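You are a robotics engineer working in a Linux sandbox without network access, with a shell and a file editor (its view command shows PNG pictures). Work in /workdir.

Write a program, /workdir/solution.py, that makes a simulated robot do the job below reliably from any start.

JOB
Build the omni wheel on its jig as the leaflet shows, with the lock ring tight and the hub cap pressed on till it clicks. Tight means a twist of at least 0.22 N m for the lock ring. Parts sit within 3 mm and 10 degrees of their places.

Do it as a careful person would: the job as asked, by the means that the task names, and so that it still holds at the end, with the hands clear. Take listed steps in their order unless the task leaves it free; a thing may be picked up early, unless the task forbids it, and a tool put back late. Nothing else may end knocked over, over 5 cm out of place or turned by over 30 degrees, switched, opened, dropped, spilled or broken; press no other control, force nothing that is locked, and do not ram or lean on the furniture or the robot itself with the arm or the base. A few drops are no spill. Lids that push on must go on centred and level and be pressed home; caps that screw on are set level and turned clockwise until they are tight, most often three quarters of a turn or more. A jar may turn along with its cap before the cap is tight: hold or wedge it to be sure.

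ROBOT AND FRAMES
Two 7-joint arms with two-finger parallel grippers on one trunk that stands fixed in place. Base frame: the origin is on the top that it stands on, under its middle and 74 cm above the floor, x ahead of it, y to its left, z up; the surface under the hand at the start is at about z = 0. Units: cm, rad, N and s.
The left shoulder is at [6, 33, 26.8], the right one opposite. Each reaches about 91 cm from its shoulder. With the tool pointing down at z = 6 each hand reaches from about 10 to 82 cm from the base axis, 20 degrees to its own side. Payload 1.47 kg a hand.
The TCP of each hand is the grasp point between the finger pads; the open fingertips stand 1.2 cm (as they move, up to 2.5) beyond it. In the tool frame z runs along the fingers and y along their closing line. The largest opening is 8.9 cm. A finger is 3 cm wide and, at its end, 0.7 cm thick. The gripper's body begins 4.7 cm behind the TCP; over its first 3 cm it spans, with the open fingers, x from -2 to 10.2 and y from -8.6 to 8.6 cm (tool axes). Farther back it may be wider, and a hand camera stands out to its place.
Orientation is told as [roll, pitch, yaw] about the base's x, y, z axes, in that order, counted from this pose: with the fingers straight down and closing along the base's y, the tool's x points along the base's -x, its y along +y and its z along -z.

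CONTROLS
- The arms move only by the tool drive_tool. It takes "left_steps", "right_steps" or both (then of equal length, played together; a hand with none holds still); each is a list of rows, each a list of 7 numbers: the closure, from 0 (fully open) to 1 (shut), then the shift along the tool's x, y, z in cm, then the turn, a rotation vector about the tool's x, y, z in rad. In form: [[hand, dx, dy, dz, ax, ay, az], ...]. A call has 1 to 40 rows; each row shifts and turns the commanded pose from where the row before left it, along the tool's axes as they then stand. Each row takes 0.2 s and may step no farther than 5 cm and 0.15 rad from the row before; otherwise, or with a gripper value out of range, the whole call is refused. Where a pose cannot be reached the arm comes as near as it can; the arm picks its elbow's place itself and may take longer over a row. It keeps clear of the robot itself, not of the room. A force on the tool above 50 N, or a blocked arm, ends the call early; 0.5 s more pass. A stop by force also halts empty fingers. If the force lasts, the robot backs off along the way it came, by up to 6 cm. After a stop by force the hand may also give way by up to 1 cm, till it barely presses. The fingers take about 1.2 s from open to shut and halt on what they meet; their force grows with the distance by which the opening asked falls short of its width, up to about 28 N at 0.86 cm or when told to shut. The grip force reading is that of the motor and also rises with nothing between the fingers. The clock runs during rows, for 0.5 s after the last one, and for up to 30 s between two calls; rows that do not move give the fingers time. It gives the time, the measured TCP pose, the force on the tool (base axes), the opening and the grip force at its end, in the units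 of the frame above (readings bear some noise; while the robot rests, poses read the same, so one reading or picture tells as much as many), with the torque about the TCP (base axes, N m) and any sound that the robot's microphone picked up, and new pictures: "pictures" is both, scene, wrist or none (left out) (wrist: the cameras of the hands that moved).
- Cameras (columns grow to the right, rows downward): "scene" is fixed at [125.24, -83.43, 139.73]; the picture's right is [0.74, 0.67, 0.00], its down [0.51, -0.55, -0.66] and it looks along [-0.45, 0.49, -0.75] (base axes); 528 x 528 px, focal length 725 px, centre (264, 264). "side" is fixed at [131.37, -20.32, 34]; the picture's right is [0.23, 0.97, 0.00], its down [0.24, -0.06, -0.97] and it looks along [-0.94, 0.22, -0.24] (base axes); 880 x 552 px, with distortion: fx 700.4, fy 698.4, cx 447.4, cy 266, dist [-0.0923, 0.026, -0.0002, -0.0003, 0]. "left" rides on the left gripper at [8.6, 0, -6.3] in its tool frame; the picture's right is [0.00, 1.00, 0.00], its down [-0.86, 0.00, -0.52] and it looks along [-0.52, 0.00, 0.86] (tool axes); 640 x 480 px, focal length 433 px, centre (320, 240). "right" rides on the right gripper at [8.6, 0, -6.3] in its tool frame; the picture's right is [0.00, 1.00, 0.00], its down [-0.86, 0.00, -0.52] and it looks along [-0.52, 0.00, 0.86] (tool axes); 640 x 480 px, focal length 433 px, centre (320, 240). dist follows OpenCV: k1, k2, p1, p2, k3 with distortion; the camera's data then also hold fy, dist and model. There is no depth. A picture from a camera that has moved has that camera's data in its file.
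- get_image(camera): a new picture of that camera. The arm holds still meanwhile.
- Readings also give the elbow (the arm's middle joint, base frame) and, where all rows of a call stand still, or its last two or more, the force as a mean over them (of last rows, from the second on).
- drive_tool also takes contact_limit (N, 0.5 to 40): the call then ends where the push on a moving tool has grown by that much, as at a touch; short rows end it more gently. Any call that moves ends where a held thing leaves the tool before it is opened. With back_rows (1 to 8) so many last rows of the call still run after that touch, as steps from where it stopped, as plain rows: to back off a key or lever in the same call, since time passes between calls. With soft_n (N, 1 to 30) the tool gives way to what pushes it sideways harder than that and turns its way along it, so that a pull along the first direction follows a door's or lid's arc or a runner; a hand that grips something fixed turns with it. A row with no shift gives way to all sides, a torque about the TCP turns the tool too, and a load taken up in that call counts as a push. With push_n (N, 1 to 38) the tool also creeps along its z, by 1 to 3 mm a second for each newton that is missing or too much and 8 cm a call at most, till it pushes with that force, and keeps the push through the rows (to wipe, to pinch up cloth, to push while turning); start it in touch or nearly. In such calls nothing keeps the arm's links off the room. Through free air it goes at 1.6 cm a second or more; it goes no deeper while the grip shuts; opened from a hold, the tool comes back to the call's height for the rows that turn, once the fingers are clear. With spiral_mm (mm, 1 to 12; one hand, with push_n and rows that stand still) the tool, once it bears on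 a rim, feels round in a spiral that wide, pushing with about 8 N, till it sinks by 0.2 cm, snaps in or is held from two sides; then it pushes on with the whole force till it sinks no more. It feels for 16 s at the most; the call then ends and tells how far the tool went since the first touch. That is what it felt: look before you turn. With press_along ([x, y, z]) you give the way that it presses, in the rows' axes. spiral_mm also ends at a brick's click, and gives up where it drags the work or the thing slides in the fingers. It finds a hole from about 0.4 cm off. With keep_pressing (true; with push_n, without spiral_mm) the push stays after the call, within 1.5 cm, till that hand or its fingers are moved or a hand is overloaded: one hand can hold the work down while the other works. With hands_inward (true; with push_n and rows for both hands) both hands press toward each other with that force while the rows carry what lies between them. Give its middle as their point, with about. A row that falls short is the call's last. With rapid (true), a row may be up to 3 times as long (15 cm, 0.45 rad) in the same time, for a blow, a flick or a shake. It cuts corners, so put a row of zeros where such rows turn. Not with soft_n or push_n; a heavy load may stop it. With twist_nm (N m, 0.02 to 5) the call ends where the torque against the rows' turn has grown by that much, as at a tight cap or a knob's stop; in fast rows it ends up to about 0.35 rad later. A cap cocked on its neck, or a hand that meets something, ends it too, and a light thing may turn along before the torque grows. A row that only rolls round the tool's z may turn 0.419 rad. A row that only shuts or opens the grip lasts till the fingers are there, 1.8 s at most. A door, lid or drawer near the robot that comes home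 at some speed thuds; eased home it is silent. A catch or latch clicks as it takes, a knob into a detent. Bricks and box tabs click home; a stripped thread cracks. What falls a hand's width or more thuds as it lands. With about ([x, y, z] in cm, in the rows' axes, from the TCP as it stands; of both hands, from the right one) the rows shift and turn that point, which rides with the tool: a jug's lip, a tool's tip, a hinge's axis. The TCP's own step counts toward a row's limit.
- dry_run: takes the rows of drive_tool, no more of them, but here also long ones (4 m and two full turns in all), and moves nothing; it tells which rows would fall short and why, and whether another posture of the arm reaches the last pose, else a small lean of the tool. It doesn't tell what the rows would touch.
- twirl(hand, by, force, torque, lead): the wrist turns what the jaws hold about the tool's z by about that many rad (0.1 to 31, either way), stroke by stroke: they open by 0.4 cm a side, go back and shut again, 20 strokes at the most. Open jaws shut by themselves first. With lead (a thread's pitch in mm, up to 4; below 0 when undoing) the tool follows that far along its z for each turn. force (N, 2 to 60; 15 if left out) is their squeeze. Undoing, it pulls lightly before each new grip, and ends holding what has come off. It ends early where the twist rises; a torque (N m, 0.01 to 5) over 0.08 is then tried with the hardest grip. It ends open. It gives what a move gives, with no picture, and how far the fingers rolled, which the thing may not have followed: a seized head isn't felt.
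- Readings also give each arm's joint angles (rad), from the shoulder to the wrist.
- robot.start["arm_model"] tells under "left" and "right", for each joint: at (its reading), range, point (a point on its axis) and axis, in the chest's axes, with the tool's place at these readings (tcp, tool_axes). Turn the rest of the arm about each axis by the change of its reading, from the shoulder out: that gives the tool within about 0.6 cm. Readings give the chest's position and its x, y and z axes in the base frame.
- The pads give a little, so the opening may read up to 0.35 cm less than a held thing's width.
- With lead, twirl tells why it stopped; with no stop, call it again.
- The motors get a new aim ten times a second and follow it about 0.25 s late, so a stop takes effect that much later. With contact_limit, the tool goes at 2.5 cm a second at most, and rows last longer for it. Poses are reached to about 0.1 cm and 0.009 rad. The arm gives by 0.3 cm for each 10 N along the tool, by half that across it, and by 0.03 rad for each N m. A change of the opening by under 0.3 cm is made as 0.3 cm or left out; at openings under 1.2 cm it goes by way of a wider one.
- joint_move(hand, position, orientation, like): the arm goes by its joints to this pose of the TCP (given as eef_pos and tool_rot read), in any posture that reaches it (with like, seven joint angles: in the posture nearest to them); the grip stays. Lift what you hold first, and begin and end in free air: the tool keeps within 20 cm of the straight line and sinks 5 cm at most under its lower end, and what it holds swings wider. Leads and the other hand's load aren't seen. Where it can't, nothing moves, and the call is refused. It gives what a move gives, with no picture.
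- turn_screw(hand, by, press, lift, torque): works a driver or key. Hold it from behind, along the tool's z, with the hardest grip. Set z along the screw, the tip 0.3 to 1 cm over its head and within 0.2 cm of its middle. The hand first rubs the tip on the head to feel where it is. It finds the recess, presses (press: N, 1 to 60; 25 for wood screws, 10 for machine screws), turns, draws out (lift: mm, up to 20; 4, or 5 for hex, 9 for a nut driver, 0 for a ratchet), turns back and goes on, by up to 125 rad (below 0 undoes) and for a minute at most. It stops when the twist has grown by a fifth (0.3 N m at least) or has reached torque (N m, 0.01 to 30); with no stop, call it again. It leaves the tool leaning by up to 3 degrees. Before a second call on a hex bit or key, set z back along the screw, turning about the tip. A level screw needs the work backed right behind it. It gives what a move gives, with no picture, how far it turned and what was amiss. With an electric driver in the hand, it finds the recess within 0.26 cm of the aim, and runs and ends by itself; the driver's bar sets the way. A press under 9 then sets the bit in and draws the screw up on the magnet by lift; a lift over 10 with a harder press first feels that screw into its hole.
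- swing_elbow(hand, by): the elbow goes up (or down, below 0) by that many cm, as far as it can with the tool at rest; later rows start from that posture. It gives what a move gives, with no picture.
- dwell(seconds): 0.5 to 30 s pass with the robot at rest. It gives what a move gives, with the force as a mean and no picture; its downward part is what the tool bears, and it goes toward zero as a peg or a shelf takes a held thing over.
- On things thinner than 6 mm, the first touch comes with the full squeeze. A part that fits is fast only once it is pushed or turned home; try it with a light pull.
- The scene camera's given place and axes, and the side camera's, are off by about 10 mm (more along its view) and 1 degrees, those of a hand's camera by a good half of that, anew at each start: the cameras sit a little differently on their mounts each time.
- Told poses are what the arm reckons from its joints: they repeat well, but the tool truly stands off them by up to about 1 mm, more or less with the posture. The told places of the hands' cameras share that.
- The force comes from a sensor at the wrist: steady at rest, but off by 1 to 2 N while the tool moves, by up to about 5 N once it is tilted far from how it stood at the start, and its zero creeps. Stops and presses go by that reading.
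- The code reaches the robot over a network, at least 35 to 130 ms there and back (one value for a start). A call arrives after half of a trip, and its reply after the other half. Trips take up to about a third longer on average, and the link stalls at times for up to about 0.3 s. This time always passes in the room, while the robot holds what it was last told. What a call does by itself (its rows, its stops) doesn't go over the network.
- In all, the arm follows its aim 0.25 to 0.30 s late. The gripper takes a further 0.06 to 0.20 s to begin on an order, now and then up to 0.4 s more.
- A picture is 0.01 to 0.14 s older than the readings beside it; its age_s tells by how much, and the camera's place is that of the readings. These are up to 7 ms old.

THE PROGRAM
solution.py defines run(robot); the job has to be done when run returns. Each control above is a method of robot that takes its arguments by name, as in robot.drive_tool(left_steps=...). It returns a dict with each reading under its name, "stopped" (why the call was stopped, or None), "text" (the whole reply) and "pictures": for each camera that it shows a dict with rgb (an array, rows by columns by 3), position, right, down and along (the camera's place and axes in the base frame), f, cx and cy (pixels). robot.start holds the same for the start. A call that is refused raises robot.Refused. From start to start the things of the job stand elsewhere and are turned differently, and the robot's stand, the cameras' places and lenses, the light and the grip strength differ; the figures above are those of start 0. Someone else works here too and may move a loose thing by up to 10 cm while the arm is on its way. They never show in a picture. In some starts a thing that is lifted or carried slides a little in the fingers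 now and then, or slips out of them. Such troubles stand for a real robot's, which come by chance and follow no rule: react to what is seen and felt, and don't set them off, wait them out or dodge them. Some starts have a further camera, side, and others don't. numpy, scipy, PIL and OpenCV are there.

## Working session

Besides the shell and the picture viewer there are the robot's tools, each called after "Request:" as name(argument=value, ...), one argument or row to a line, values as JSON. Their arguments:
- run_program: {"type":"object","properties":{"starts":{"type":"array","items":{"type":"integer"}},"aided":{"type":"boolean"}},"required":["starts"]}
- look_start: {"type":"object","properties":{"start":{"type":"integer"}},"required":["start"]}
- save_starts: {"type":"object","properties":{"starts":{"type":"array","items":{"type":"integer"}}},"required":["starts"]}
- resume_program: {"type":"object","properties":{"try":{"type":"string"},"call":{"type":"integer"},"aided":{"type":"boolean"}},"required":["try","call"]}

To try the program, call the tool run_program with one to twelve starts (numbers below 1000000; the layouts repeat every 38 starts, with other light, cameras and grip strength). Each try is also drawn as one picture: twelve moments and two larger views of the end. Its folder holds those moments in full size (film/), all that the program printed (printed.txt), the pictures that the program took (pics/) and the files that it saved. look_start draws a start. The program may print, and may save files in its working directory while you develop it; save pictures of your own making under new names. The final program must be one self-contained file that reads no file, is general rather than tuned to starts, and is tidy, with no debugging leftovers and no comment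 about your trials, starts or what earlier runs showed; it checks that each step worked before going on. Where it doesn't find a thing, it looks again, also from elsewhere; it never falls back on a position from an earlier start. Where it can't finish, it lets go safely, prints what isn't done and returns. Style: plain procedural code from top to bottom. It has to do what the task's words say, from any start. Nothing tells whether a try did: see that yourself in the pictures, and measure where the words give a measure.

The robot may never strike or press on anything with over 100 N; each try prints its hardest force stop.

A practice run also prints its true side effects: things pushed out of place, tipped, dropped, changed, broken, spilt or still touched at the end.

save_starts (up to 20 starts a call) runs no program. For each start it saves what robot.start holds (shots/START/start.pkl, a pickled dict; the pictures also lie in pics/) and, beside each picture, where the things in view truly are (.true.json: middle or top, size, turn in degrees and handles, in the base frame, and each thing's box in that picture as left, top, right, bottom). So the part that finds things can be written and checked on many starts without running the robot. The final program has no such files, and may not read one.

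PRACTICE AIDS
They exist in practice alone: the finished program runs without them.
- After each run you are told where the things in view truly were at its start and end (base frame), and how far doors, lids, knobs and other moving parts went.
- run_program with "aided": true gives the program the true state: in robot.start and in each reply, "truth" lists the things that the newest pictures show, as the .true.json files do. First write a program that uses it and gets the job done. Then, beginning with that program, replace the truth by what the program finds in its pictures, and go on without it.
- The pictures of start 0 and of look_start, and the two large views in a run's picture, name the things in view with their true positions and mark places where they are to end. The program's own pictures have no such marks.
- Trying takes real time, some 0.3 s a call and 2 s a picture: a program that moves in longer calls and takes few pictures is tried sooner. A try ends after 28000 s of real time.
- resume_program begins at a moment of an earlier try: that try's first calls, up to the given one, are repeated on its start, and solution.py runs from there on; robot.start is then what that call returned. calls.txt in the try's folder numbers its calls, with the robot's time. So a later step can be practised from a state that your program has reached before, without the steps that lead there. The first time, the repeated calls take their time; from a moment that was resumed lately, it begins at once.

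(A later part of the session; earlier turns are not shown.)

```bash
cd /workdir; cat src/a_head.py src/b_shapes.py src/d_arms.py
```

```text
"""Builds the omni wheel on its jig: hub, grooved plate, six rollers, cover plate, lock ring, hub cap.

Lengths are in cm and angles in rad. A pose is a 4 x 4 matrix in the base frame.
"""
import contextlib

import cv2
import numpy as np
from scipy.sparse.csgraph import dijkstra
from scipy.spatial.distance import cdist
from scipy.spatial.transform import Rotation

HANDS = ("left", "right")
SIXTH = np.pi / 3
DICE = np.random.default_rng(0)


class Trouble(Exception):
    """A step did not work out."""


class Blocked(Trouble):
    """An arm could not go where it was meant to."""


# ---------------------------------------------------------------- poses

def spin(axis, angle):
    """Rotation matrices about x, y or z (axis 0, 1, 2) for one angle or an array of them."""
    angle = np.asarray(angle, float)
    i, j = (axis + 1) % 3, (axis + 2) % 3
    m = np.zeros(angle.shape + (3, 3))
    m[..., axis, axis] = 1
    m[..., i, i] = m[..., j, j] = np.cos(angle)
    m[..., j, i] = np.sin(angle)
    m[..., i, j] = -np.sin(angle)
    return m


def frame(position=(0, 0, 0), rotation=np.eye(3)):
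    pose = np.eye(4)
    pose[:3, :3], pose[:3, 3] = rotation, position
    return pose


def shift(x=0.0, y=0.0, z=0.0, yaw=0.0):
    return frame((x, y, z), spin(2, yaw))


def nudge(six):
    return frame(six[:3], Rotation.from_rotvec(six[3:6]).as_matrix())


def between(a, b):
    """Shift and rotation vector that lead from pose a to pose b, in the axes of a."""
    step = np.linalg.inv(a) @ b
    return np.r_[step[:3, 3], Rotation.from_matrix(step[:3, :3]).as_rotvec()]


def apply(pose, points):
    return np.asarray(points, float) @ pose[:3, :3].T + pose[:3, 3]


def heading(pose):
    return np.arctan2(pose[1, 0], pose[0, 0])


def wrap(angle, period=2 * np.pi):
    return (angle + period / 2) % period - period / 2


def apart(a, b):
    return np.linalg.norm(a[:2, 3] - b[:2, 3])


def lift(pose, height):
    """A shift along the axis of a thing that stands about upright, else straight up."""
    return shift(*height * (pose if pose[2, 2] > 0.95 else np.eye(4))[:3, 2])


def leaning(angle):
    return frame(rotation=spin(1, angle))


DOWN = frame(rotation=np.diag([-1.0, 1.0, -1.0]))


# ---------------------------------------------------------------- shapes: lists of convex pieces, from the top down

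def turned(profile, sides=48, x=0.0, y=0.0):
    """Corner points of a round or hexagonal body; the profile lists (distance to the flats, height)."""
    a = (np.arange(sides) + 0.5) * 2 * np.pi / sides
    k = 1 / np.cos(np.pi / sides)
    return np.vstack([np.c_[x + k * r * np.cos(a), y + k * r * np.sin(a), np.full(sides, z)] for r, z in profile])


def slab(corners, low, high):
    return np.array([(x, y, z) for z in (low, high) for x, y in corners], float)


def oblong(half_x, half_y, low, high):
    return slab([(-half_x, -half_y), (half_x, -half_y), (half_x, half_y), (-half_x, half_y)], low, high)


def spoked(height):
    """A plate with a hexagonal hole and six spokes; a roller's bay lies along x."""
    rim = [(6.34 * np.sin(a), 6.34 * np.cos(a)) for a in np.linspace(-0.232, 0.232, 5)]
    sector = [slab(rim + [(0.42, 4.38), (-0.42, 4.38)], 0, height),
              slab([(-0.42, 2.3), (0.42, 2.3), (0.42, 4.5), (-0.42, 4.5)], 0, height),
              slab([(1.46, -0.843), (2.4, -1.386), (2.4, 1.386), (1.46, 0.843)], 0, height)]
    return [piece @ spin(2, k * SIXTH) for k in range(6) for piece in sector]


JIG_SEAT, JIG_POST = 2.5, 3.8
JIG_HALF = (8.49, 4.47)
SCREWS = [(x, y) for x in (-7.44, 7.44) for y in (-3.42, 3.42)]
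FLANGE, PLATE_THICK, COVER_THICK, COVER_HIGH, HUB_HIGH = 1.2, 0.9, 0.4, 1.4, 5.6
RING_HIGH, CAP_HIGH = 1.12, 1.5
ROLLER_R, ROLLER_ORBIT, BOARD_TOP = 1.35, 5.2, 1.0
BARREL = [(1.355 - 0.109 * z * z, z) for z in np.linspace(-1.58, 1.58, 9)]

SHAPES = {
    "jig": [*(turned([(0.425, 1.03)], 24, x, y) for x, y in SCREWS),
            turned([(2.04, 2.36)]), oblong(*JIG_HALF, 0, 0.82)],
    "hub": [turned([(0.575, HUB_HIGH)]), turned([(0.7, 4.89), (0.7, 5.35), (0.575, HUB_HIGH)]),
            turned([(1.095, 3.44), (1.095, 4.66), (0.96, 4.89)]),
            turned([(1.41, 3.09), (1.15, 3.44)], 6), turned([(1.41, FLANGE), (1.41, 3.09)], 6),
            turned([(2.19, FLANGE)]), turned([(2.19, 0), (2.19, FLANGE)]), turned([(2.19, 0)])],
    "grooved plate": spoked(PLATE_THICK),
    "cover plate": spoked(COVER_THICK) + [turned([(2.17, 0), (2.17, COVER_HIGH)])],
    "roller": [turned(BARREL, 32) @ spin(1, np.pi / 2)],
    "lock ring": [turned([(2.26, 0), (2.26, RING_HIGH)])],
    "hub cap": [turned([(1.36, 0), (1.36, 1.12), (1.3, 1.24), (0.75, 1.4), (0.3, CAP_HIGH)])],
    "board": [oblong(8.0, 7.8, 0, BOARD_TOP)],
}
COLOUR = {"jig": "black", "hub": "metal", "grooved plate": "black", "cover plate": "red", "roller": "green",
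          "lock ring": "blue", "hub cap": "yellow", "board": "wood"}
PERIOD = {"jig": np.pi, "hub": SIXTH, "grooved plate": SIXTH, "cover plate": SIXTH, "roller": np.pi,
          "lock ring": 0.0, "hub cap": 0.0, "board": np.pi / 2}
SURE = {"jig": 0.55, "hub": 0.4, "grooved plate": 0.45, "cover plate": 0.5, "roller": 0.55, "lock ring": 0.55,
        "hub cap": 0.55}  # the share of a part's outline that has to show for it to count as seen

LEAFLET_FACE = frame((0, -9.5, 0.2), spin(0, 1.082))
LEAFLET = np.array([(x, y, z) for x in (-21, 21) for y, z in ((-9.65, 0), (4.6, 26.7), (9.65, 0))])
LEAFLET_PRINT = {"black": [(-17.7, 23.2), (-13, 22.2), (5, 23.6), (-8, 3.1), (-14, 4.7), (13.7, 6.6), (6, 3.1)],
                 "red": [(-15, 14.7), (-10, 6.4), (9.9, 7.3), (9.9, 2.3)],
                 "green": [(15.2, 22.3), (15.4, 24.5), (-10.4, 4.9), (-13, 6.1), (7.1, 4.8), (12.6, 4.8)],
                 "blue": [(-6.1, 14.3), (-4, 14.3), (-1, 17.6)],
                 "yellow": [(5, 14.3), (9, 17.6), (9.9, 4.8), (-10.2, 8.3)],
                 "blank": [(15, 14), (18, 11), (13, 11), (13, 17), (0, 4), (-3, 7.5), (2.5, 6), (-18, 8), (-17, 2),
                           (17.5, 5), (10, 28.5), (17, 28.5), (-8.7, 15.5), (1, 14.5), (-9, 24), (-18, 19.5),
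                           (9.5, 23.5)]}


def corners_of(kind):
    return np.vstack(SHAPES[kind])


def middle_of(kind):
    return (corners_of(kind).min(0) + corners_of(kind).max(0)) / 2


def radius_of(kind):
    return np.linalg.norm(corners_of(kind)[:, :2], axis=1).max()


def lowest(kind, pose):
    return apply(pose, corners_of(kind))[:, 2].min()


def turned_over(kind, pose):
    return pose @ shift(*middle_of(kind)) @ leaning(np.pi) @ shift(*-middle_of(kind))


def tip_reach(width):
    """How far the fingertips stand beyond the TCP at this opening."""
    return 1.2 + np.sqrt(5.5 ** 2 - (width / 2 - 0.89) ** 2) - 4.2


def finger_shapes(width):
    tip = tip_reach(width)
    side = [(-0.03, 0.03), (0.75, 0.03), (1.2, -2.0), (3.2, -6.0), (-0.03, -6.0)]
    return [np.array([(x, s * (width / 2 + y), tip + z) for x in (-1.53, 1.53) for y, z in side]) for s in (-1, 1)]


# ---------------------------------------------------------------- the arms and what they must keep clear of

SIDE = {"left": -1.0, "right": 1.0}  # the left arm is the mirror image of the right one
OTHER = {"left": "right", "right": "left"}
SHOULDER = np.array([6.0, -33.0, 26.8])
UPPER, FORE, WRIST = np.array([5.25, 0, 29.3]), np.array([-7.75, 0, 34.25]), np.array([-7.6, 0, 24.68])
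LIMITS = np.array([(-3.05, -2.02, -3.05, -0.05, -3.05, -1.65, -3.05), (3.05, 2.05, 3.05, 3.15, 3.05, 3.1, 3.05)]).T
FLIP = np.diag([-1.0, -1.0, 1.0])
OPEN = 8.88
FLIGHT = HUB_HIGH + 0.7  # on their way, the arms and their loads stay above this height
EYE = frame((8.6, 0, -6.3), spin(1, -0.543) @ spin(2, np.pi / 2))

# (link, from, to, radius); links 0-3 count from the shoulder, 4-5 from the elbow, 6 from the wrist, 7 from the TCP
LINKS = [(0, (0, 0, -23), (0, 0, -4), 5.2), (0, (-7, 0, -23), (-7, 0, -23), 3.2),
         (0, (0, 0, 0), (0, 0, 0), 5.8), (1, (0, 4, 0), (0, 4, 0), 5.2),
         (2, (0, 8, 0), (0, 7, 13), 5.2), (2, (0, 2, 14), (0, 0, 19), 5.0),
         (3, (1, 0, 23), (5.25, 0, 29.3), 5.0), (3, (5.25, 3, 29.3), (5.25, -4, 29.3), 5.0),
         (4, (0, -7, 0), (-7.75, -6, 10), 4.8), (4, (-7.75, -2, 11), (-7.75, 0, 17), 4.6),
         (5, (-7.75, 0, 20), (-7.75, -6.5, 25), 4.2), (5, (-7.75, -7, 26), (-7.75, -6.5, 34.25), 4.2),
         (5, (-7.75, 0, 34.25), (-7.75, 0, 34.25), 4.4),
         (6, (0, 3, 0), (-4, 1, 0), 4.4), (6, (-7.6, 0, -1), (-7.6, 0, 9), 4.3),
         (7, (0, 0, -12), (0, 0, -12), 4.4), (7, (0, -2.5, -8.3), (0, 2.5, -8.3), 3.6),
         (7, (-4.6, 0, -12), (-4.6, 0, -12), 2.9), (7, (5.5, 0, -11.5), (9.4, 0, -7.5), 2.2)]
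MAST = [((0, 0, 1), (0, 0, 5), 5.0), ((-9, 0, 11), (5, 0, 10), 3.5), ((-1, 0, 10), (-16.5, 0, 70), 2.8),
        ((-16.5, 0, 73), (-9, 0, 80), 6.5)]

NOW = {}  # the robot, its last reading, and for each hand its closure and what it holds
ROOM = {}  # name: faces of a convex obstacle, as rows of outward normal and offset


def beads(start, end, radius):
    """A row of balls (x, y, z, radius) that stands in for a capsule."""
    number = int(np.ceil(np.linalg.norm(np.subtract(end, start)) / radius)) + 1
    return np.c_[np.linspace(start, end, number), np.full(number, radius)]


ARM_BALLS = np.vstack([beads(*link[1:]) for link in LINKS])
ARM_LINK = np.concatenate([np.full(len(beads(*link[1:])), link[0]) for link in LINKS])
MAST_BALLS = np.vstack([beads(*part) for part in MAST])
ANY_FINGERS = np.vstack([beads((0, -6, -5), (0, 6, -5), 2.6), beads((0, -3.2, -0.3), (0, 3.2, -0.3), 2.6)])


def mirror(hand):
    return np.diag([1.0, SIDE[hand], 1.0])


def chain(q):
    """Axes and origins of the right arm's links for rows of joint angles; the last of them is the tool."""
    axes = [np.broadcast_to(np.eye(3), (len(q), 3, 3))]
    for joint in range(7):
        axes.append(axes[-1] @ spin(1 if joint % 2 else 2, q[:, joint]))
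    axes[7] = axes[7] @ FLIP
    shoulder = np.broadcast_to(SHOULDER, (len(q), 3))
    elbow = shoulder + axes[3] @ UPPER
    wrist = elbow + axes[4] @ FORE
    return np.stack(axes, 1), np.stack([shoulder] * 4 + [elbow] * 2 + [wrist, wrist + axes[6] @ WRIST], 1)


def tool_at(hand, q):
    axes, origins = chain(np.array([q]))
    return frame(mirror(hand) @ origins[0, 7], mirror(hand) @ axes[0, 7] @ mirror(hand))


def arm_balls(hand, q, extra=np.zeros((0, 4))):
    """The arm's balls for rows of joint angles; extra balls ride with the tool."""
    axes, origins = chain(np.atleast_2d(q))
    balls = np.vstack([ARM_BALLS, extra * [1, SIDE[hand], 1, 1]])
    link = np.r_[ARM_LINK, np.full(len(extra), 7)]
    centres = (np.einsum("nbij,bj->nbi", axes[:, link], balls[:, :3]) + origins[:, link]) @ mirror(hand)
    return centres, balls[:, 3], link


def solve(hand, pose, rolls):
    """Joint angles that reach the pose, nan where none do; rolls are turns of the last joint off its plainest angle."""
    r7 = mirror(hand) @ pose[:3, :3] @ mirror(hand) @ FLIP
    reach = mirror(hand) @ pose[:3, 3] - SHOULDER
    seen = reach @ r7
    q7 = np.tile(wrap(rolls - np.arctan2(-seen[1], -seen[0])), 4)
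    swing, lean = np.repeat([1, 1, -1, -1], len(rolls)), np.repeat([1, -1, 1, -1], len(rolls))
    r6 = r7 @ spin(2, -q7)
    line = reach - r6 @ WRIST
    far = np.linalg.norm(line, axis=1)
    line /= far[:, None]
    with np.errstate(invalid="ignore", divide="ignore"):
        bend = np.arccos((far ** 2 - UPPER @ UPPER - FORE @ FORE) / (2 * np.linalg.norm(UPPER) * np.linalg.norm(FORE)))
        q4 = bend + np.arctan2(UPPER[0], UPPER[2]) - np.arctan2(FORE[0], FORE[2])
        flat = UPPER + spin(1, q4) @ FORE
        slant = np.arctan2(flat[:, 0], flat[:, 2])
        skew = (line * r6[:, :, 1]).sum(1)
        across = (r6[:, :, 1] - skew[:, None] * line) / np.sqrt(1 - skew ** 2)[:, None]
        part = -skew / np.sqrt(1 - skew ** 2) / np.tan(q4 - slant)
        below = part[:, None] * across + (swing * np.sqrt(1 - part ** 2))[:, None] * np.cross(line, across)
    r3 = np.stack([below, np.cross(line, below), line], 2) @ spin(1, -slant)
    q2 = lean * np.arccos(np.clip(r3[:, 2, 2], -1, 1))
    q1 = np.arctan2(lean * r3[:, 1, 2], lean * r3[:, 0, 2])
    q3 = np.arctan2(lean * r3[:, 2, 1], -lean * r3[:, 2, 0])
    rest = np.swapaxes(r3 @ spin(1, q4), 1, 2) @ r6
    q5, q6 = np.arctan2(-rest[:, 0, 1], rest[:, 1, 1]), np.arctan2(-rest[:, 2, 0], rest[:, 2, 2])
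    return np.c_[q1, q2, q3, q4, q5, q6, q7]


def prism(pose, points, grow=0.0):
    """Faces of the upright prism round these points of a thing."""
    points = apply(pose, points)
    normals = np.vstack([spin(2, heading(pose) + np.arange(12) * np.pi / 6)[:, :, 0], (0, 0, 1)])
    return np.c_[normals, (points @ normals.T).max(0) + grow * (1 - normals[:, 2])]


def gap_to(faces, centres, radii):
    return ((centres @ faces[:, :3].T - faces[:, 3]).max(-1) - radii).min(-1)


def gap_between(centres, radii, balls):
    far = cdist(centres.reshape(-1, 3), balls[:, :3]) - balls[:, 3]
    return (far.min(1).reshape(centres.shape[:2]) - radii).min(1)


def joints(hand):
    return np.array(NOW["reading"][hand + "_joint angles"], float)


def standing(hand, q=None, first=0, last=7):
    """The balls of these links of an arm at rest, with its fingers at any opening."""
    centres, radii, link = arm_balls(hand, joints(hand) if q is None else q, ANY_FINGERS)
    return np.c_[centres[0], radii][(link >= first) & (link <= last)]


def hand_balls(width, load=None):
    """Balls for the fingers at this opening and for a load, given as (kind, pose in the tool's frame)."""
    tip = tip_reach(width)
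    balls = [(x, s * (width / 2 + r - 0.1), tip - back, r) for x in (-1.1, 0, 1.1) for s in (-1, 1)
             for back, r in ((0.45, 0.45), (1.4, 0.55), (2.8, 0.8))]
    balls += [(0, s * (width / 2 + out), tip - back, r) for s in (-1, 1)
              for out, back, r in ((1.3, 4.6, 1.5), (2.4, 6.4, 1.8))]
    if load:
        corners = apply(load[1], corners_of(load[0]))
        ways = Rotation.random(20, random_state=0).apply((0, 0, 1))
        balls += [(*corner, 0.3) for corner in corners[np.unique((corners @ ways.T).argmax(0))]]
    return np.array(balls)


def leeway(hand, q, extra, ignore=(), floor=0.0, other_links=7):
    """By how much each row of joint angles clears the room and the robot, beyond the margins that are due."""
    centres, radii, link = arm_balls(hand, q, extra)
    moving = link >= 2
    body, size = centres[:, moving], radii[moving]
    gaps = [(body[..., 2] - size).min(1) - floor, gap_between(body, size, MAST_BALLS) - 0.8,
            gap_between(body, size, standing(OTHER[hand], last=other_links)) - (2.6 if other_links else 2.4)]
    gaps += [gap_to(faces, body, size) for name, faces in ROOM.items() if name not in ignore]
    for outer, inner in ((link >= 6, link <= 3), (link == 5, link <= 1)):
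        far = np.linalg.norm(centres[:, outer, None] - centres[:, None, inner], axis=3)
        gaps.append((far - radii[outer, None] - radii[inner]).min((1, 2)) - 0.5)
    return np.min(gaps, 0)


def posture(hand, poses, extra, ignore=(), floor=0.0):
    """The most comfortable way to reach all these poses: (cost, joint angles for each), or (inf, None)."""
    rolls = np.r_[np.arange(-8, 9) * 0.02, np.arange(0.2, 2 * np.pi - 0.19, 0.06)]
    q = [solve(hand, poses[0], rolls)]
    for pose in poses[1:]:
        same = solve(hand, pose, rolls)
        twin = same.reshape(2, 2, -1, 7)[:, ::-1].reshape(-1, 7)  # the upper arm may pass through the upright
        q.append(np.where((np.abs(twin - q[-1]).sum(1) < np.abs(same - q[-1]).sum(1))[:, None], twin, same))
    q = np.stack(q, 1)
    inside = np.minimum(q - LIMITS[:, 0], LIMITS[:, 1] - q).min((1, 2))
    q = q[(inside > 0.06) & (np.abs(np.diff(q, axis=1)).max((1, 2), initial=0) < 1.2) & (q[..., 3].min(1) > 0.52)]
    if len(q) == 0:
        return np.inf, None
    inside = np.minimum(q - LIMITS[:, 0], LIMITS[:, 1] - q).min((1, 2))
    cost = (np.abs(q[..., 2]).max(1) + 0.5 * np.abs(q[..., 4]).max(1) + 4 * np.maximum(0.35 - inside, 0)
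            + 3 * np.maximum(0.8 - q[..., 3].min(1), 0) + 3 * np.maximum(0.4 - q[..., 5].min(1), 0)
            + 0.06 * np.abs(q[:, 0] - joints(hand)).sum(1))
    ranks = np.argsort(cost)[:60]
    best = (np.inf, None)
    for some in (ranks[:4], ranks[4::2]):
        if len(some) == 0 or best[0] < cost[ranks[0]] + 0.3:
            break
        rows = q[some].reshape(-1, 7)
        gap = leeway(hand, rows, extra, ignore, floor, 0).reshape(len(some), -1).min(1)
        wide = leeway(hand, rows, extra[:0], set(ROOM) - {"leaflet", "wall"}, -9, 0).reshape(len(some), -1).min(1)
        total = np.where(gap > 0, cost[some] + 0.5 * np.maximum(3 - wide, 0), np.inf)
        if total.min() < best[0]:
            best = (total.min(), q[some[total.argmin()]])
    return best


def route(hand, goal, extra):
    """Joint angles that lead from where the arm is to the goal, as well clear of the room and the robot as may be."""
    start = joints(hand)
    ends = np.array([start, goal])
    at_ends = leeway(hand, ends, extra, floor=FLIGHT)
    if at_ends[1] < -0.7:
        raise Blocked(f"there is no room for the {hand} arm")
    weights = np.array([1, 1.2, 0.7, 0.8, 0.4, 0.4, 0.15])
    overhead = [np.r_[q[0], -0.45, 0, 1.1, 0, np.pi - 0.65, q[6]] for q in ends] + [goal]

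    def spare(q, margin):
        needed = np.minimum((at_ends - 0.2 + 4 * cdist(q * weights, ends * weights)).min(1), margin)
        return leeway(hand, q, extra, floor=FLIGHT) - needed

    def free(a, b, margin):
        return spare(np.linspace(a, b, int(np.linalg.norm((b - a) * weights) / 0.025) + 2), margin).min() >= 0

    for spread, margin in ((0.15, 2.0), (0.35, 1.2), (0.7, min(0.3, at_ends.min() - 0.15))):
        if free(start, goal, margin):
            return [goal]
        nodes = start + DICE.uniform(-0.3, 1.3, (260, 1)).clip(0, 1) * (goal - start)
        nodes += DICE.normal(0, spread, nodes.shape) * DICE.uniform(0.3, 1, (260, 1))
        nodes[::3, 1], nodes[::3, 3] = DICE.uniform(-0.7, 0.7, 87), DICE.uniform(0.8, 2.3, 87)
        nodes[::3, 5] = np.pi - nodes[::3, 1] - nodes[::3, 3]
        nodes = nodes.clip(LIMITS[:, 0] + 0.1, LIMITS[:, 1] - 0.1)
        nodes = np.vstack([ends, nodes[spare(nodes, margin) > 0.5]])
        length = cdist(nodes * weights, nodes * weights) + 0.2
        good = set()
        for _ in range(200):
            total, before = dijkstra(length, indices=1, return_predecessors=True)
            if not np.isfinite(total[0]):
                break
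            path = [0]
            while path[-1] != 1:
                path.append(before[path[-1]])
            for a, b in zip(path, path[1:]):
                if (a, b) not in good and not free(nodes[a], nodes[b], margin):
                    length[a, b] = length[b, a] = 0
                    break
                good.add((a, b))
            else:
                return list(nodes[path[1:]])
        if all(free(a, b, margin) for a, b in zip([start] + overhead, overhead)):
            return overhead
    raise Blocked(f"no free way for the {hand} arm")
```

```bash
cd /workdir; cat src/e_moves.py; cat summ.py; cat devrun.py
```

```text
# ---------------------------------------------------------------- moving and looking

def order(control, **arguments):
    """Calls one of the robot's controls and keeps its readings; gives the reason if it was stopped."""
    try:
        reply = getattr(NOW["robot"], control)(**arguments)
    except NOW["robot"].Refused as refusal:
        raise Blocked(f"{control} was refused: {refusal}")
    NOW["reading"] = {**NOW["reading"], **reply}
    NOW["heard"] += str(reply.get("heard", ""))
    if reply["stopped"] or control == "twirl" or "push_n" in arguments:
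        for hand in HANDS:
            NOW[hand]["aim"] = tool(hand)
    if "left the tool" in str(reply["stopped"]):
        raise Trouble("it slipped out of the fingers")
    return reply["stopped"]


def tool(hand):
    reading = NOW["reading"]
    turn = Rotation.from_euler("xyz", reading[hand + "_tool_rot"]).as_matrix()
    return frame(reading[hand + "_eef_pos"], turn) @ DOWN


def opening(hand):
    return NOW["reading"][hand + "_grip_width"]


def roll(hand):
    """How far the tool is turned about its z from the middle of the last joint's range."""
    return SIDE[hand] * joints(hand)[6]


def rows_to(hand, start, goal, pace):
    move = between(start, goal)
    number = int(max(1, np.ceil(np.linalg.norm(move[:3]) / pace), np.ceil(np.linalg.norm(move[3:]) / 0.13)))
    steps = [Rotation.from_rotvec(-move[3:] * k / number).apply(move[:3] / number) for k in range(number)]
    return [[float(x) for x in (NOW[hand]["closure"], *step, *move[3:] / number)] for step in steps]


def drive(hand, rows, **options):
    for first in range(0, len(rows), 40):
        if order("drive_tool", **{hand + "_steps": rows[first:first + 40]}, **options):
            break
    return NOW["reading"]["stopped"]


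def glide(hand, goal, pace=2.5, **options):
    """Moves the tool in a straight line to this pose; tells whether it met something on the way."""
    for _ in range(2):
        start, NOW[hand]["aim"] = NOW[hand]["aim"], goal
        stopped = drive(hand, rows_to(hand, start, goal, pace), **options)
        if stopped and not options:
            raise Blocked(stopped)
        off = between(tool(hand), goal)
        if stopped or np.linalg.norm(off[:3]) < 0.25 and np.linalg.norm(off[3:]) < 0.025:
            return bool(stopped)
        NOW[hand]["aim"] = tool(hand)
    if np.linalg.norm(off[:3]) > 0.6:
        raise Blocked(f"the {hand} hand fell short")
    return False


def rise(hand, height):
    glide(hand, shift(z=height) @ NOW[hand]["aim"])


def set_jaws(hand, width):
    NOW[hand]["closure"] = float(np.clip(1 - width / OPEN, 0, 1))
    drive(hand, [[NOW[hand]["closure"]] + [0.0] * 6] * 2)


def hop(hand, q, stride):
    """Moves by the joints in legs no longer than the stride; a leg that the robot refuses is cut shorter."""
    start = joints(hand)
    for leg in np.linspace(start, q, int(np.abs(q - start)[:6].max() / stride) + 2 + 2 * (stride < 0.5))[1:]:
        pose = tool_at(hand, leg)
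        angles = Rotation.from_matrix((pose @ DOWN)[:3, :3]).as_euler("xyz")
        try:
            order("joint_move", hand=hand, position=pose[:3, 3].tolist(), orientation=angles.tolist(),
                  like=leg.tolist())
        except Blocked:
            if stride < 0.5:
                raise
            hop(hand, leg, 0.3)
        if NOW["reading"]["stopped"]:
            raise Blocked(NOW["reading"]["stopped"])
        NOW[hand]["aim"] = pose


def follow(hand, goal, width=0.0):
    for point in route(hand, goal, hand_balls(max(opening(hand), width), NOW[hand]["load"])):
        hop(hand, point, 0.9)


def folds(hand):
    """Postures with the arm drawn in and the tool pointing down."""
    q7 = 1.6 * np.sign(joints(hand)[6])
    return np.array([(q1, q2, 0, q4, 0, np.pi - q2 - q4, q7) for q1 in np.arange(-2.4, 2.41, 0.2)
                     for q2, q4 in ((-0.45, 1.1), (-0.45, 1.75), (-0.1, 2.0), (0.2, 1.8))])


def make_room(hand, postures):
    """Folds the other arm away unless it is well clear of these postures and the way there; gives the gap at them."""
    other = OTHER[hand]
    areas = [arm_balls(hand, q, hand_balls(OPEN))[:2] for q in (postures, np.linspace(joints(hand), postures[0], 8))]

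    def gaps(q):
        return np.array([gap_between(*area, standing(other, q, first=2)).min() for area in areas])

    def room(q):
        there, on_the_way = gaps(q)
        return min(there, 7) + min(there, on_the_way, 14)

    if gaps(joints(other)).min() < 6:
        options = folds(other)[leeway(other, folds(other), hand_balls(OPEN), floor=12) > 1]
        merit = np.array([room(q) + 0.1 * min(apart(tool_at(other, q), tool_at(hand, postures[-1])), 70)
                          - 1.5 * np.abs(q - joints(other))[:6].sum() for q in options])
        for q in options[np.argsort(-merit)[:6]]:
            if room(q) > room(joints(other)) + 1:
                with contextlib.suppress(Blocked):
                    follow(other, q)
                    break
    return gaps(joints(other))[0]


def travel(hand, postures, width=0.0):
    """Goes to the first of these postures, with the other arm out of the way of them all.

    Given a width, the jaws narrow to it before setting out or widen to it on arrival.
    """
    NOW["busy"] = hand
    if width and width < opening(hand) - 0.15:
        set_jaws(hand, width)
    if make_room(hand, postures) < 3.5:  # this arm may itself be what hems the other one in
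        make_room(OTHER[hand], folds(OTHER[hand])[::4])
        make_room(hand, postures)
    follow(hand, postures[0], width)
    if width and abs(width - opening(hand)) > 0.15:
        set_jaws(hand, width)


def shot_of(reading, name):
    """A picture with its camera's data; "depth" tells how far off the robot itself is at each pixel."""
    picture = reading["pictures"][name]
    axes = Rotation.from_matrix(np.c_[picture["right"], picture["down"], picture["along"]]).as_matrix()
    shot = {"rgb": picture["rgb"], "camera": frame(picture["position"], axes), "name": name,
            "focal": np.array([picture["f"], picture.get("fy", picture["f"])]), "dist": picture.get("dist", (0, 0)),
            "centre": np.array([picture["cx"], picture["cy"]]) - 0.5,
            "depth": np.full(picture["rgb"].shape[:2], 255, np.uint8)}
    eye = camera(shot)
    balls = [MAST_BALLS, *(standing(hand, last=5 if hand == name else 7) for hand in HANDS)]
    balls = np.vstack(balls + [(*(SHOULDER * [1, SIDE[hand], 0]), 7.0) for hand in HANDS])
    ring = turned([(1.0, 0.0)], 16)
    for ball in balls[np.argsort(-distance(shot, balls[:, :3]))]:
        sight = ball[:3] - eye[:3, 3]
        if sight @ eye[:3, 2] > max(ball[3], 0.45 * np.linalg.norm(sight)):
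            facing = Rotation.align_vectors([sight], [(0, 0, 1)])[0]
            rim = project(shot, ball[:3] + facing.apply(ring * ball[3] * 1.1), eye)
            paint(shot["depth"], rim, int(distance(shot, ball[:3])) - 1)
    for hand in HANDS:
        for finger in finger_shapes(opening(hand)):
            corners = apply(tool(hand), finger)
            if ((corners - eye[:3, 3]) @ eye[:3, 2]).min() > 1:
                paint(shot["depth"], project(shot, corners, eye), 0)
    return shot


def look(name):
    if name in HANDS:
        order("dwell", seconds=0.5)
    order("get_image", camera=name)
    return shot_of(NOW["reading"], name)


def view(hand, point, far, yaws):
    """Points the hand's camera at a point, with the first of these turns of the tool that the arm can reach."""
    back = shift(*-apply(EYE, (0, 0, far)))
    for tilt in (0.0, 0.3, -0.3, 0.6, -0.6):
        for yaw in yaws:
            pose = shift(*point, yaw) @ DOWN @ leaning(tilt) @ back
            _, postures = posture(hand, [pose], hand_balls(OPEN) + (0, 0, 0, 1), floor=FLIGHT)
            if postures is not None:
                with contextlib.suppress(Blocked):
                    travel(hand, postures, OPEN)
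                    return look(hand)
    return None
import sys,glob,re
for d in sorted(glob.glob('/workdir/runs/%s_*'%sys.argv[1])):
    L=open(d+'/log.txt').read().split('\n'); print('==',d.split('/')[-1])
    for l in L:
        if '!!' in l or '] examine' in l: print('  ',re.sub(r' t=\d+ r=\d+','',l)[:150])
import glob,pickle,json,sys,traceback,time as _time
for _f in sorted(glob.glob(globals().get('SRC','/workdir/src')+'/*.py')): exec(compile(open(_f).read(),_f,'exec'))
np.set_printoptions(precision=2,suppress=True,linewidth=170)
_JM=[]; _N=[0,0]; _T0=_time.time()
def V(p): return between(np.eye(4),p)
def P4(p): return '(%.2f %.2f %.2f y%.1f t%.1f)'%(*p[:3,3],np.degrees(heading(p)),np.degrees(np.arccos(np.clip(abs(p[2,2]),0,1))))
_LOG=open('log.txt','w')
def log(*a): _print(f'[{_N[1]} t={NOW["reading"]["clock"]:.0f} r={_time.time()-_T0:.0f}]',*a,flush=True,file=_LOG)
_print=print
def print(*a,**k): _print(f'[{_N[1]}]',*a,**k); log('!!',*a)
_look=look; _order=order; _fit=fit
def look(name):
    s=_look(name); _N[0]+=1; s['n']=_N[0]
    d={k:v for k,v in s.items() if k not in('rgb','depth')}
    d['rgb']=cv2.imencode('.png',s['rgb'])[1]; d['hid']=cv2.imencode('.png',s['depth'])[1]
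    d['reading']={k:v for k,v in NOW['reading'].items() if k!='pictures'}; d['mount']=MOUNT[s['name']].copy(); d['call']=_N[1]
    d['state']=dict(SEEN=SEEN,BUILT=BUILT,ROOM=ROOM,MOUNT=MOUNT,NOW={k:v for k,v in NOW.items() if k not in('robot','reading')})
    pickle.dump(d,open(f's{_N[0]:03d}.pkl','wb')); return s
def order(control,**a):
    _N[1]+=1
    if control=='joint_move':
        h=a['hand']; rec=dict(n=_N[1],hand=h,q0=joints(h),q1=np.array(a['like']),other=joints(OTHER[h]),w=opening(h),load=NOW[h]['load'],room=dict(ROOM),ok=True); _JM.append(rec)
    try: return _order(control,**a)
    except Trouble as e:
        if 'refused' in str(e):
            _N[1]-=1
            if control=='joint_move': rec['ok']=False; log('refused',h,rec['q0'],rec['q1'],rec['other'])
        raise
    finally:
        r=NOW['reading']
        if control!='get_image':
            t=[l for l in r['text'].split('chest axes')[-1].split('\n')[1:]+r['text'].split('right_elbow')[-1].split('chest position')[0].split('\n')[1:] if l and 'joints allow' not in l and 'stops so far' not in l]
            h=a.get('hand') or ('left' if 'left_steps' in a else 'right')
            if t or 'push_n' in a: log('   ',control,{k:v for k,v in a.items() if k in('push_n','twist_nm','spiral_mm','contact_limit')},P4(tool(h)),'F',r[h+'_wrist_force'],'T',r[h+'_ft_torque'],' | '.join(t).replace('the force on the tool changed by as much as was asked','touch').split('; the commanded')[0][:200])
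def truth(name): return [t for t in NOW['reading'].get('truth',[]) if t['name']=={'hub':'wheel hub'}.get(name,name)]
def fit(shots,kind,pose,slack,*a,**k):
    p,sh=_fit(shots,kind,pose,slack,*a,**k); T=truth(kind); o=''
    if T:
        t=min(T,key=lambda t:np.hypot(t['centre'][0]-p[0,3],t['centre'][1]-p[1,3])); z=t['centre'][2] if kind=='roller' else t['foot_top_z'][0]
        o='  err %.2f %.2f %.2f'%(p[0,3]-t['centre'][0],p[1,3]-t['centre'][1],p[2,3]-z)+(' yaw %.0f'%np.degrees(wrap(heading(p)-np.radians(t['yaw']),PERIOD[kind]/(1+(kind=='roller')))) if PERIOD[kind] else '')+(' tilt %s'%t['tilt'] if t['tilt'] not in(0,90) else '')
    if sys._getframe(1).f_code.co_name not in('polish','<genexpr>','seen_in_hand'): log('  fit',sys._getframe(1).f_code.co_name,kind,[s.get('n') for s in shots],P4(p),'%.2f'%sh,o,MOUNT[shots[0]['name']]*[1,1,1,57,57,57] if k.get('mount') else '')
    return p,sh
def _wrap(name,show):
    f=globals()[name]
    def g(*a,**k):
        r=f(*a,**k); log(name,show(r,*a)); return r
    globals()[name]=g
_wrap('plan_grip',lambda r,kind,pose,*a:f'{kind} {P4(pose)} {r[0]} lean {upright_lean(np.linalg.inv(r[1])):.2f} direct {r[4]} q {r[3][-1]}')
def TR(kind,p):
    m=apply(p,middle_of(kind)); T=sorted(truth(kind),key=lambda t:np.linalg.norm(m-t['centre']))
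    return f"mid {m} tilt {np.degrees(np.arccos(np.clip(p[2,2],-1,1))):.0f} truth {[(t['centre'],t['tilt']) for t in T[:1]]}"
_wrap('hunt',lambda r,s,v,k,*a:f'{k} {r[0]:.2f} {TR(k,r[1])}')
_wrap('polish',lambda r,s,k,*a:f'{k} {[x["n"] for x in s]} {r[1]:.2f} {TR(k,r[0])}')
_wrap('examine',lambda r,k,*a:f'{k} {TR(k,r)}')
_wrap('let_go',lambda r,h,*a:f'{P4(r)} up {r[2,2]:.2f} tool {P4(tool(h))}')
_wrap('fit_round',lambda r,s,k,*a:f'{k} {[x["n"] for x in s]} {P4(r[0])} {r[1]:.2f} {TR(k,r[0])} {[t["yaw"] for t in truth(k)][:1]}')
_wrap('seen_in_hand',lambda r,h,s,*a:f'{r[1]:.2f} {a}')
_wrap('fence',lambda r,p,d:f'{P4(p)} {d}')
_wrap('check_load',lambda r,h,s:f'{between(NOW[h]["gripped"][0],NOW[h]["load"][1])} w {opening(h)}')
_wrap('bring',lambda r,h:f'{P4(r)} part {P4(tool(h)@NOW[h]["load"][1])} q {joints(h)}')
_wrap('mount',lambda r,k:f'=========== {k} done')
_wrap('judge',lambda r,s,n,k,seat:f'{n} {r[1]} {None if r[0] is None else between(seat,r[0])}')
_run=run
def run(robot):
    try: _run(robot)
    except Exception: traceback.print_exc(file=sys.stdout)
    log('end'); pickle.dump(_JM,open('jm.pkl','wb'))
```

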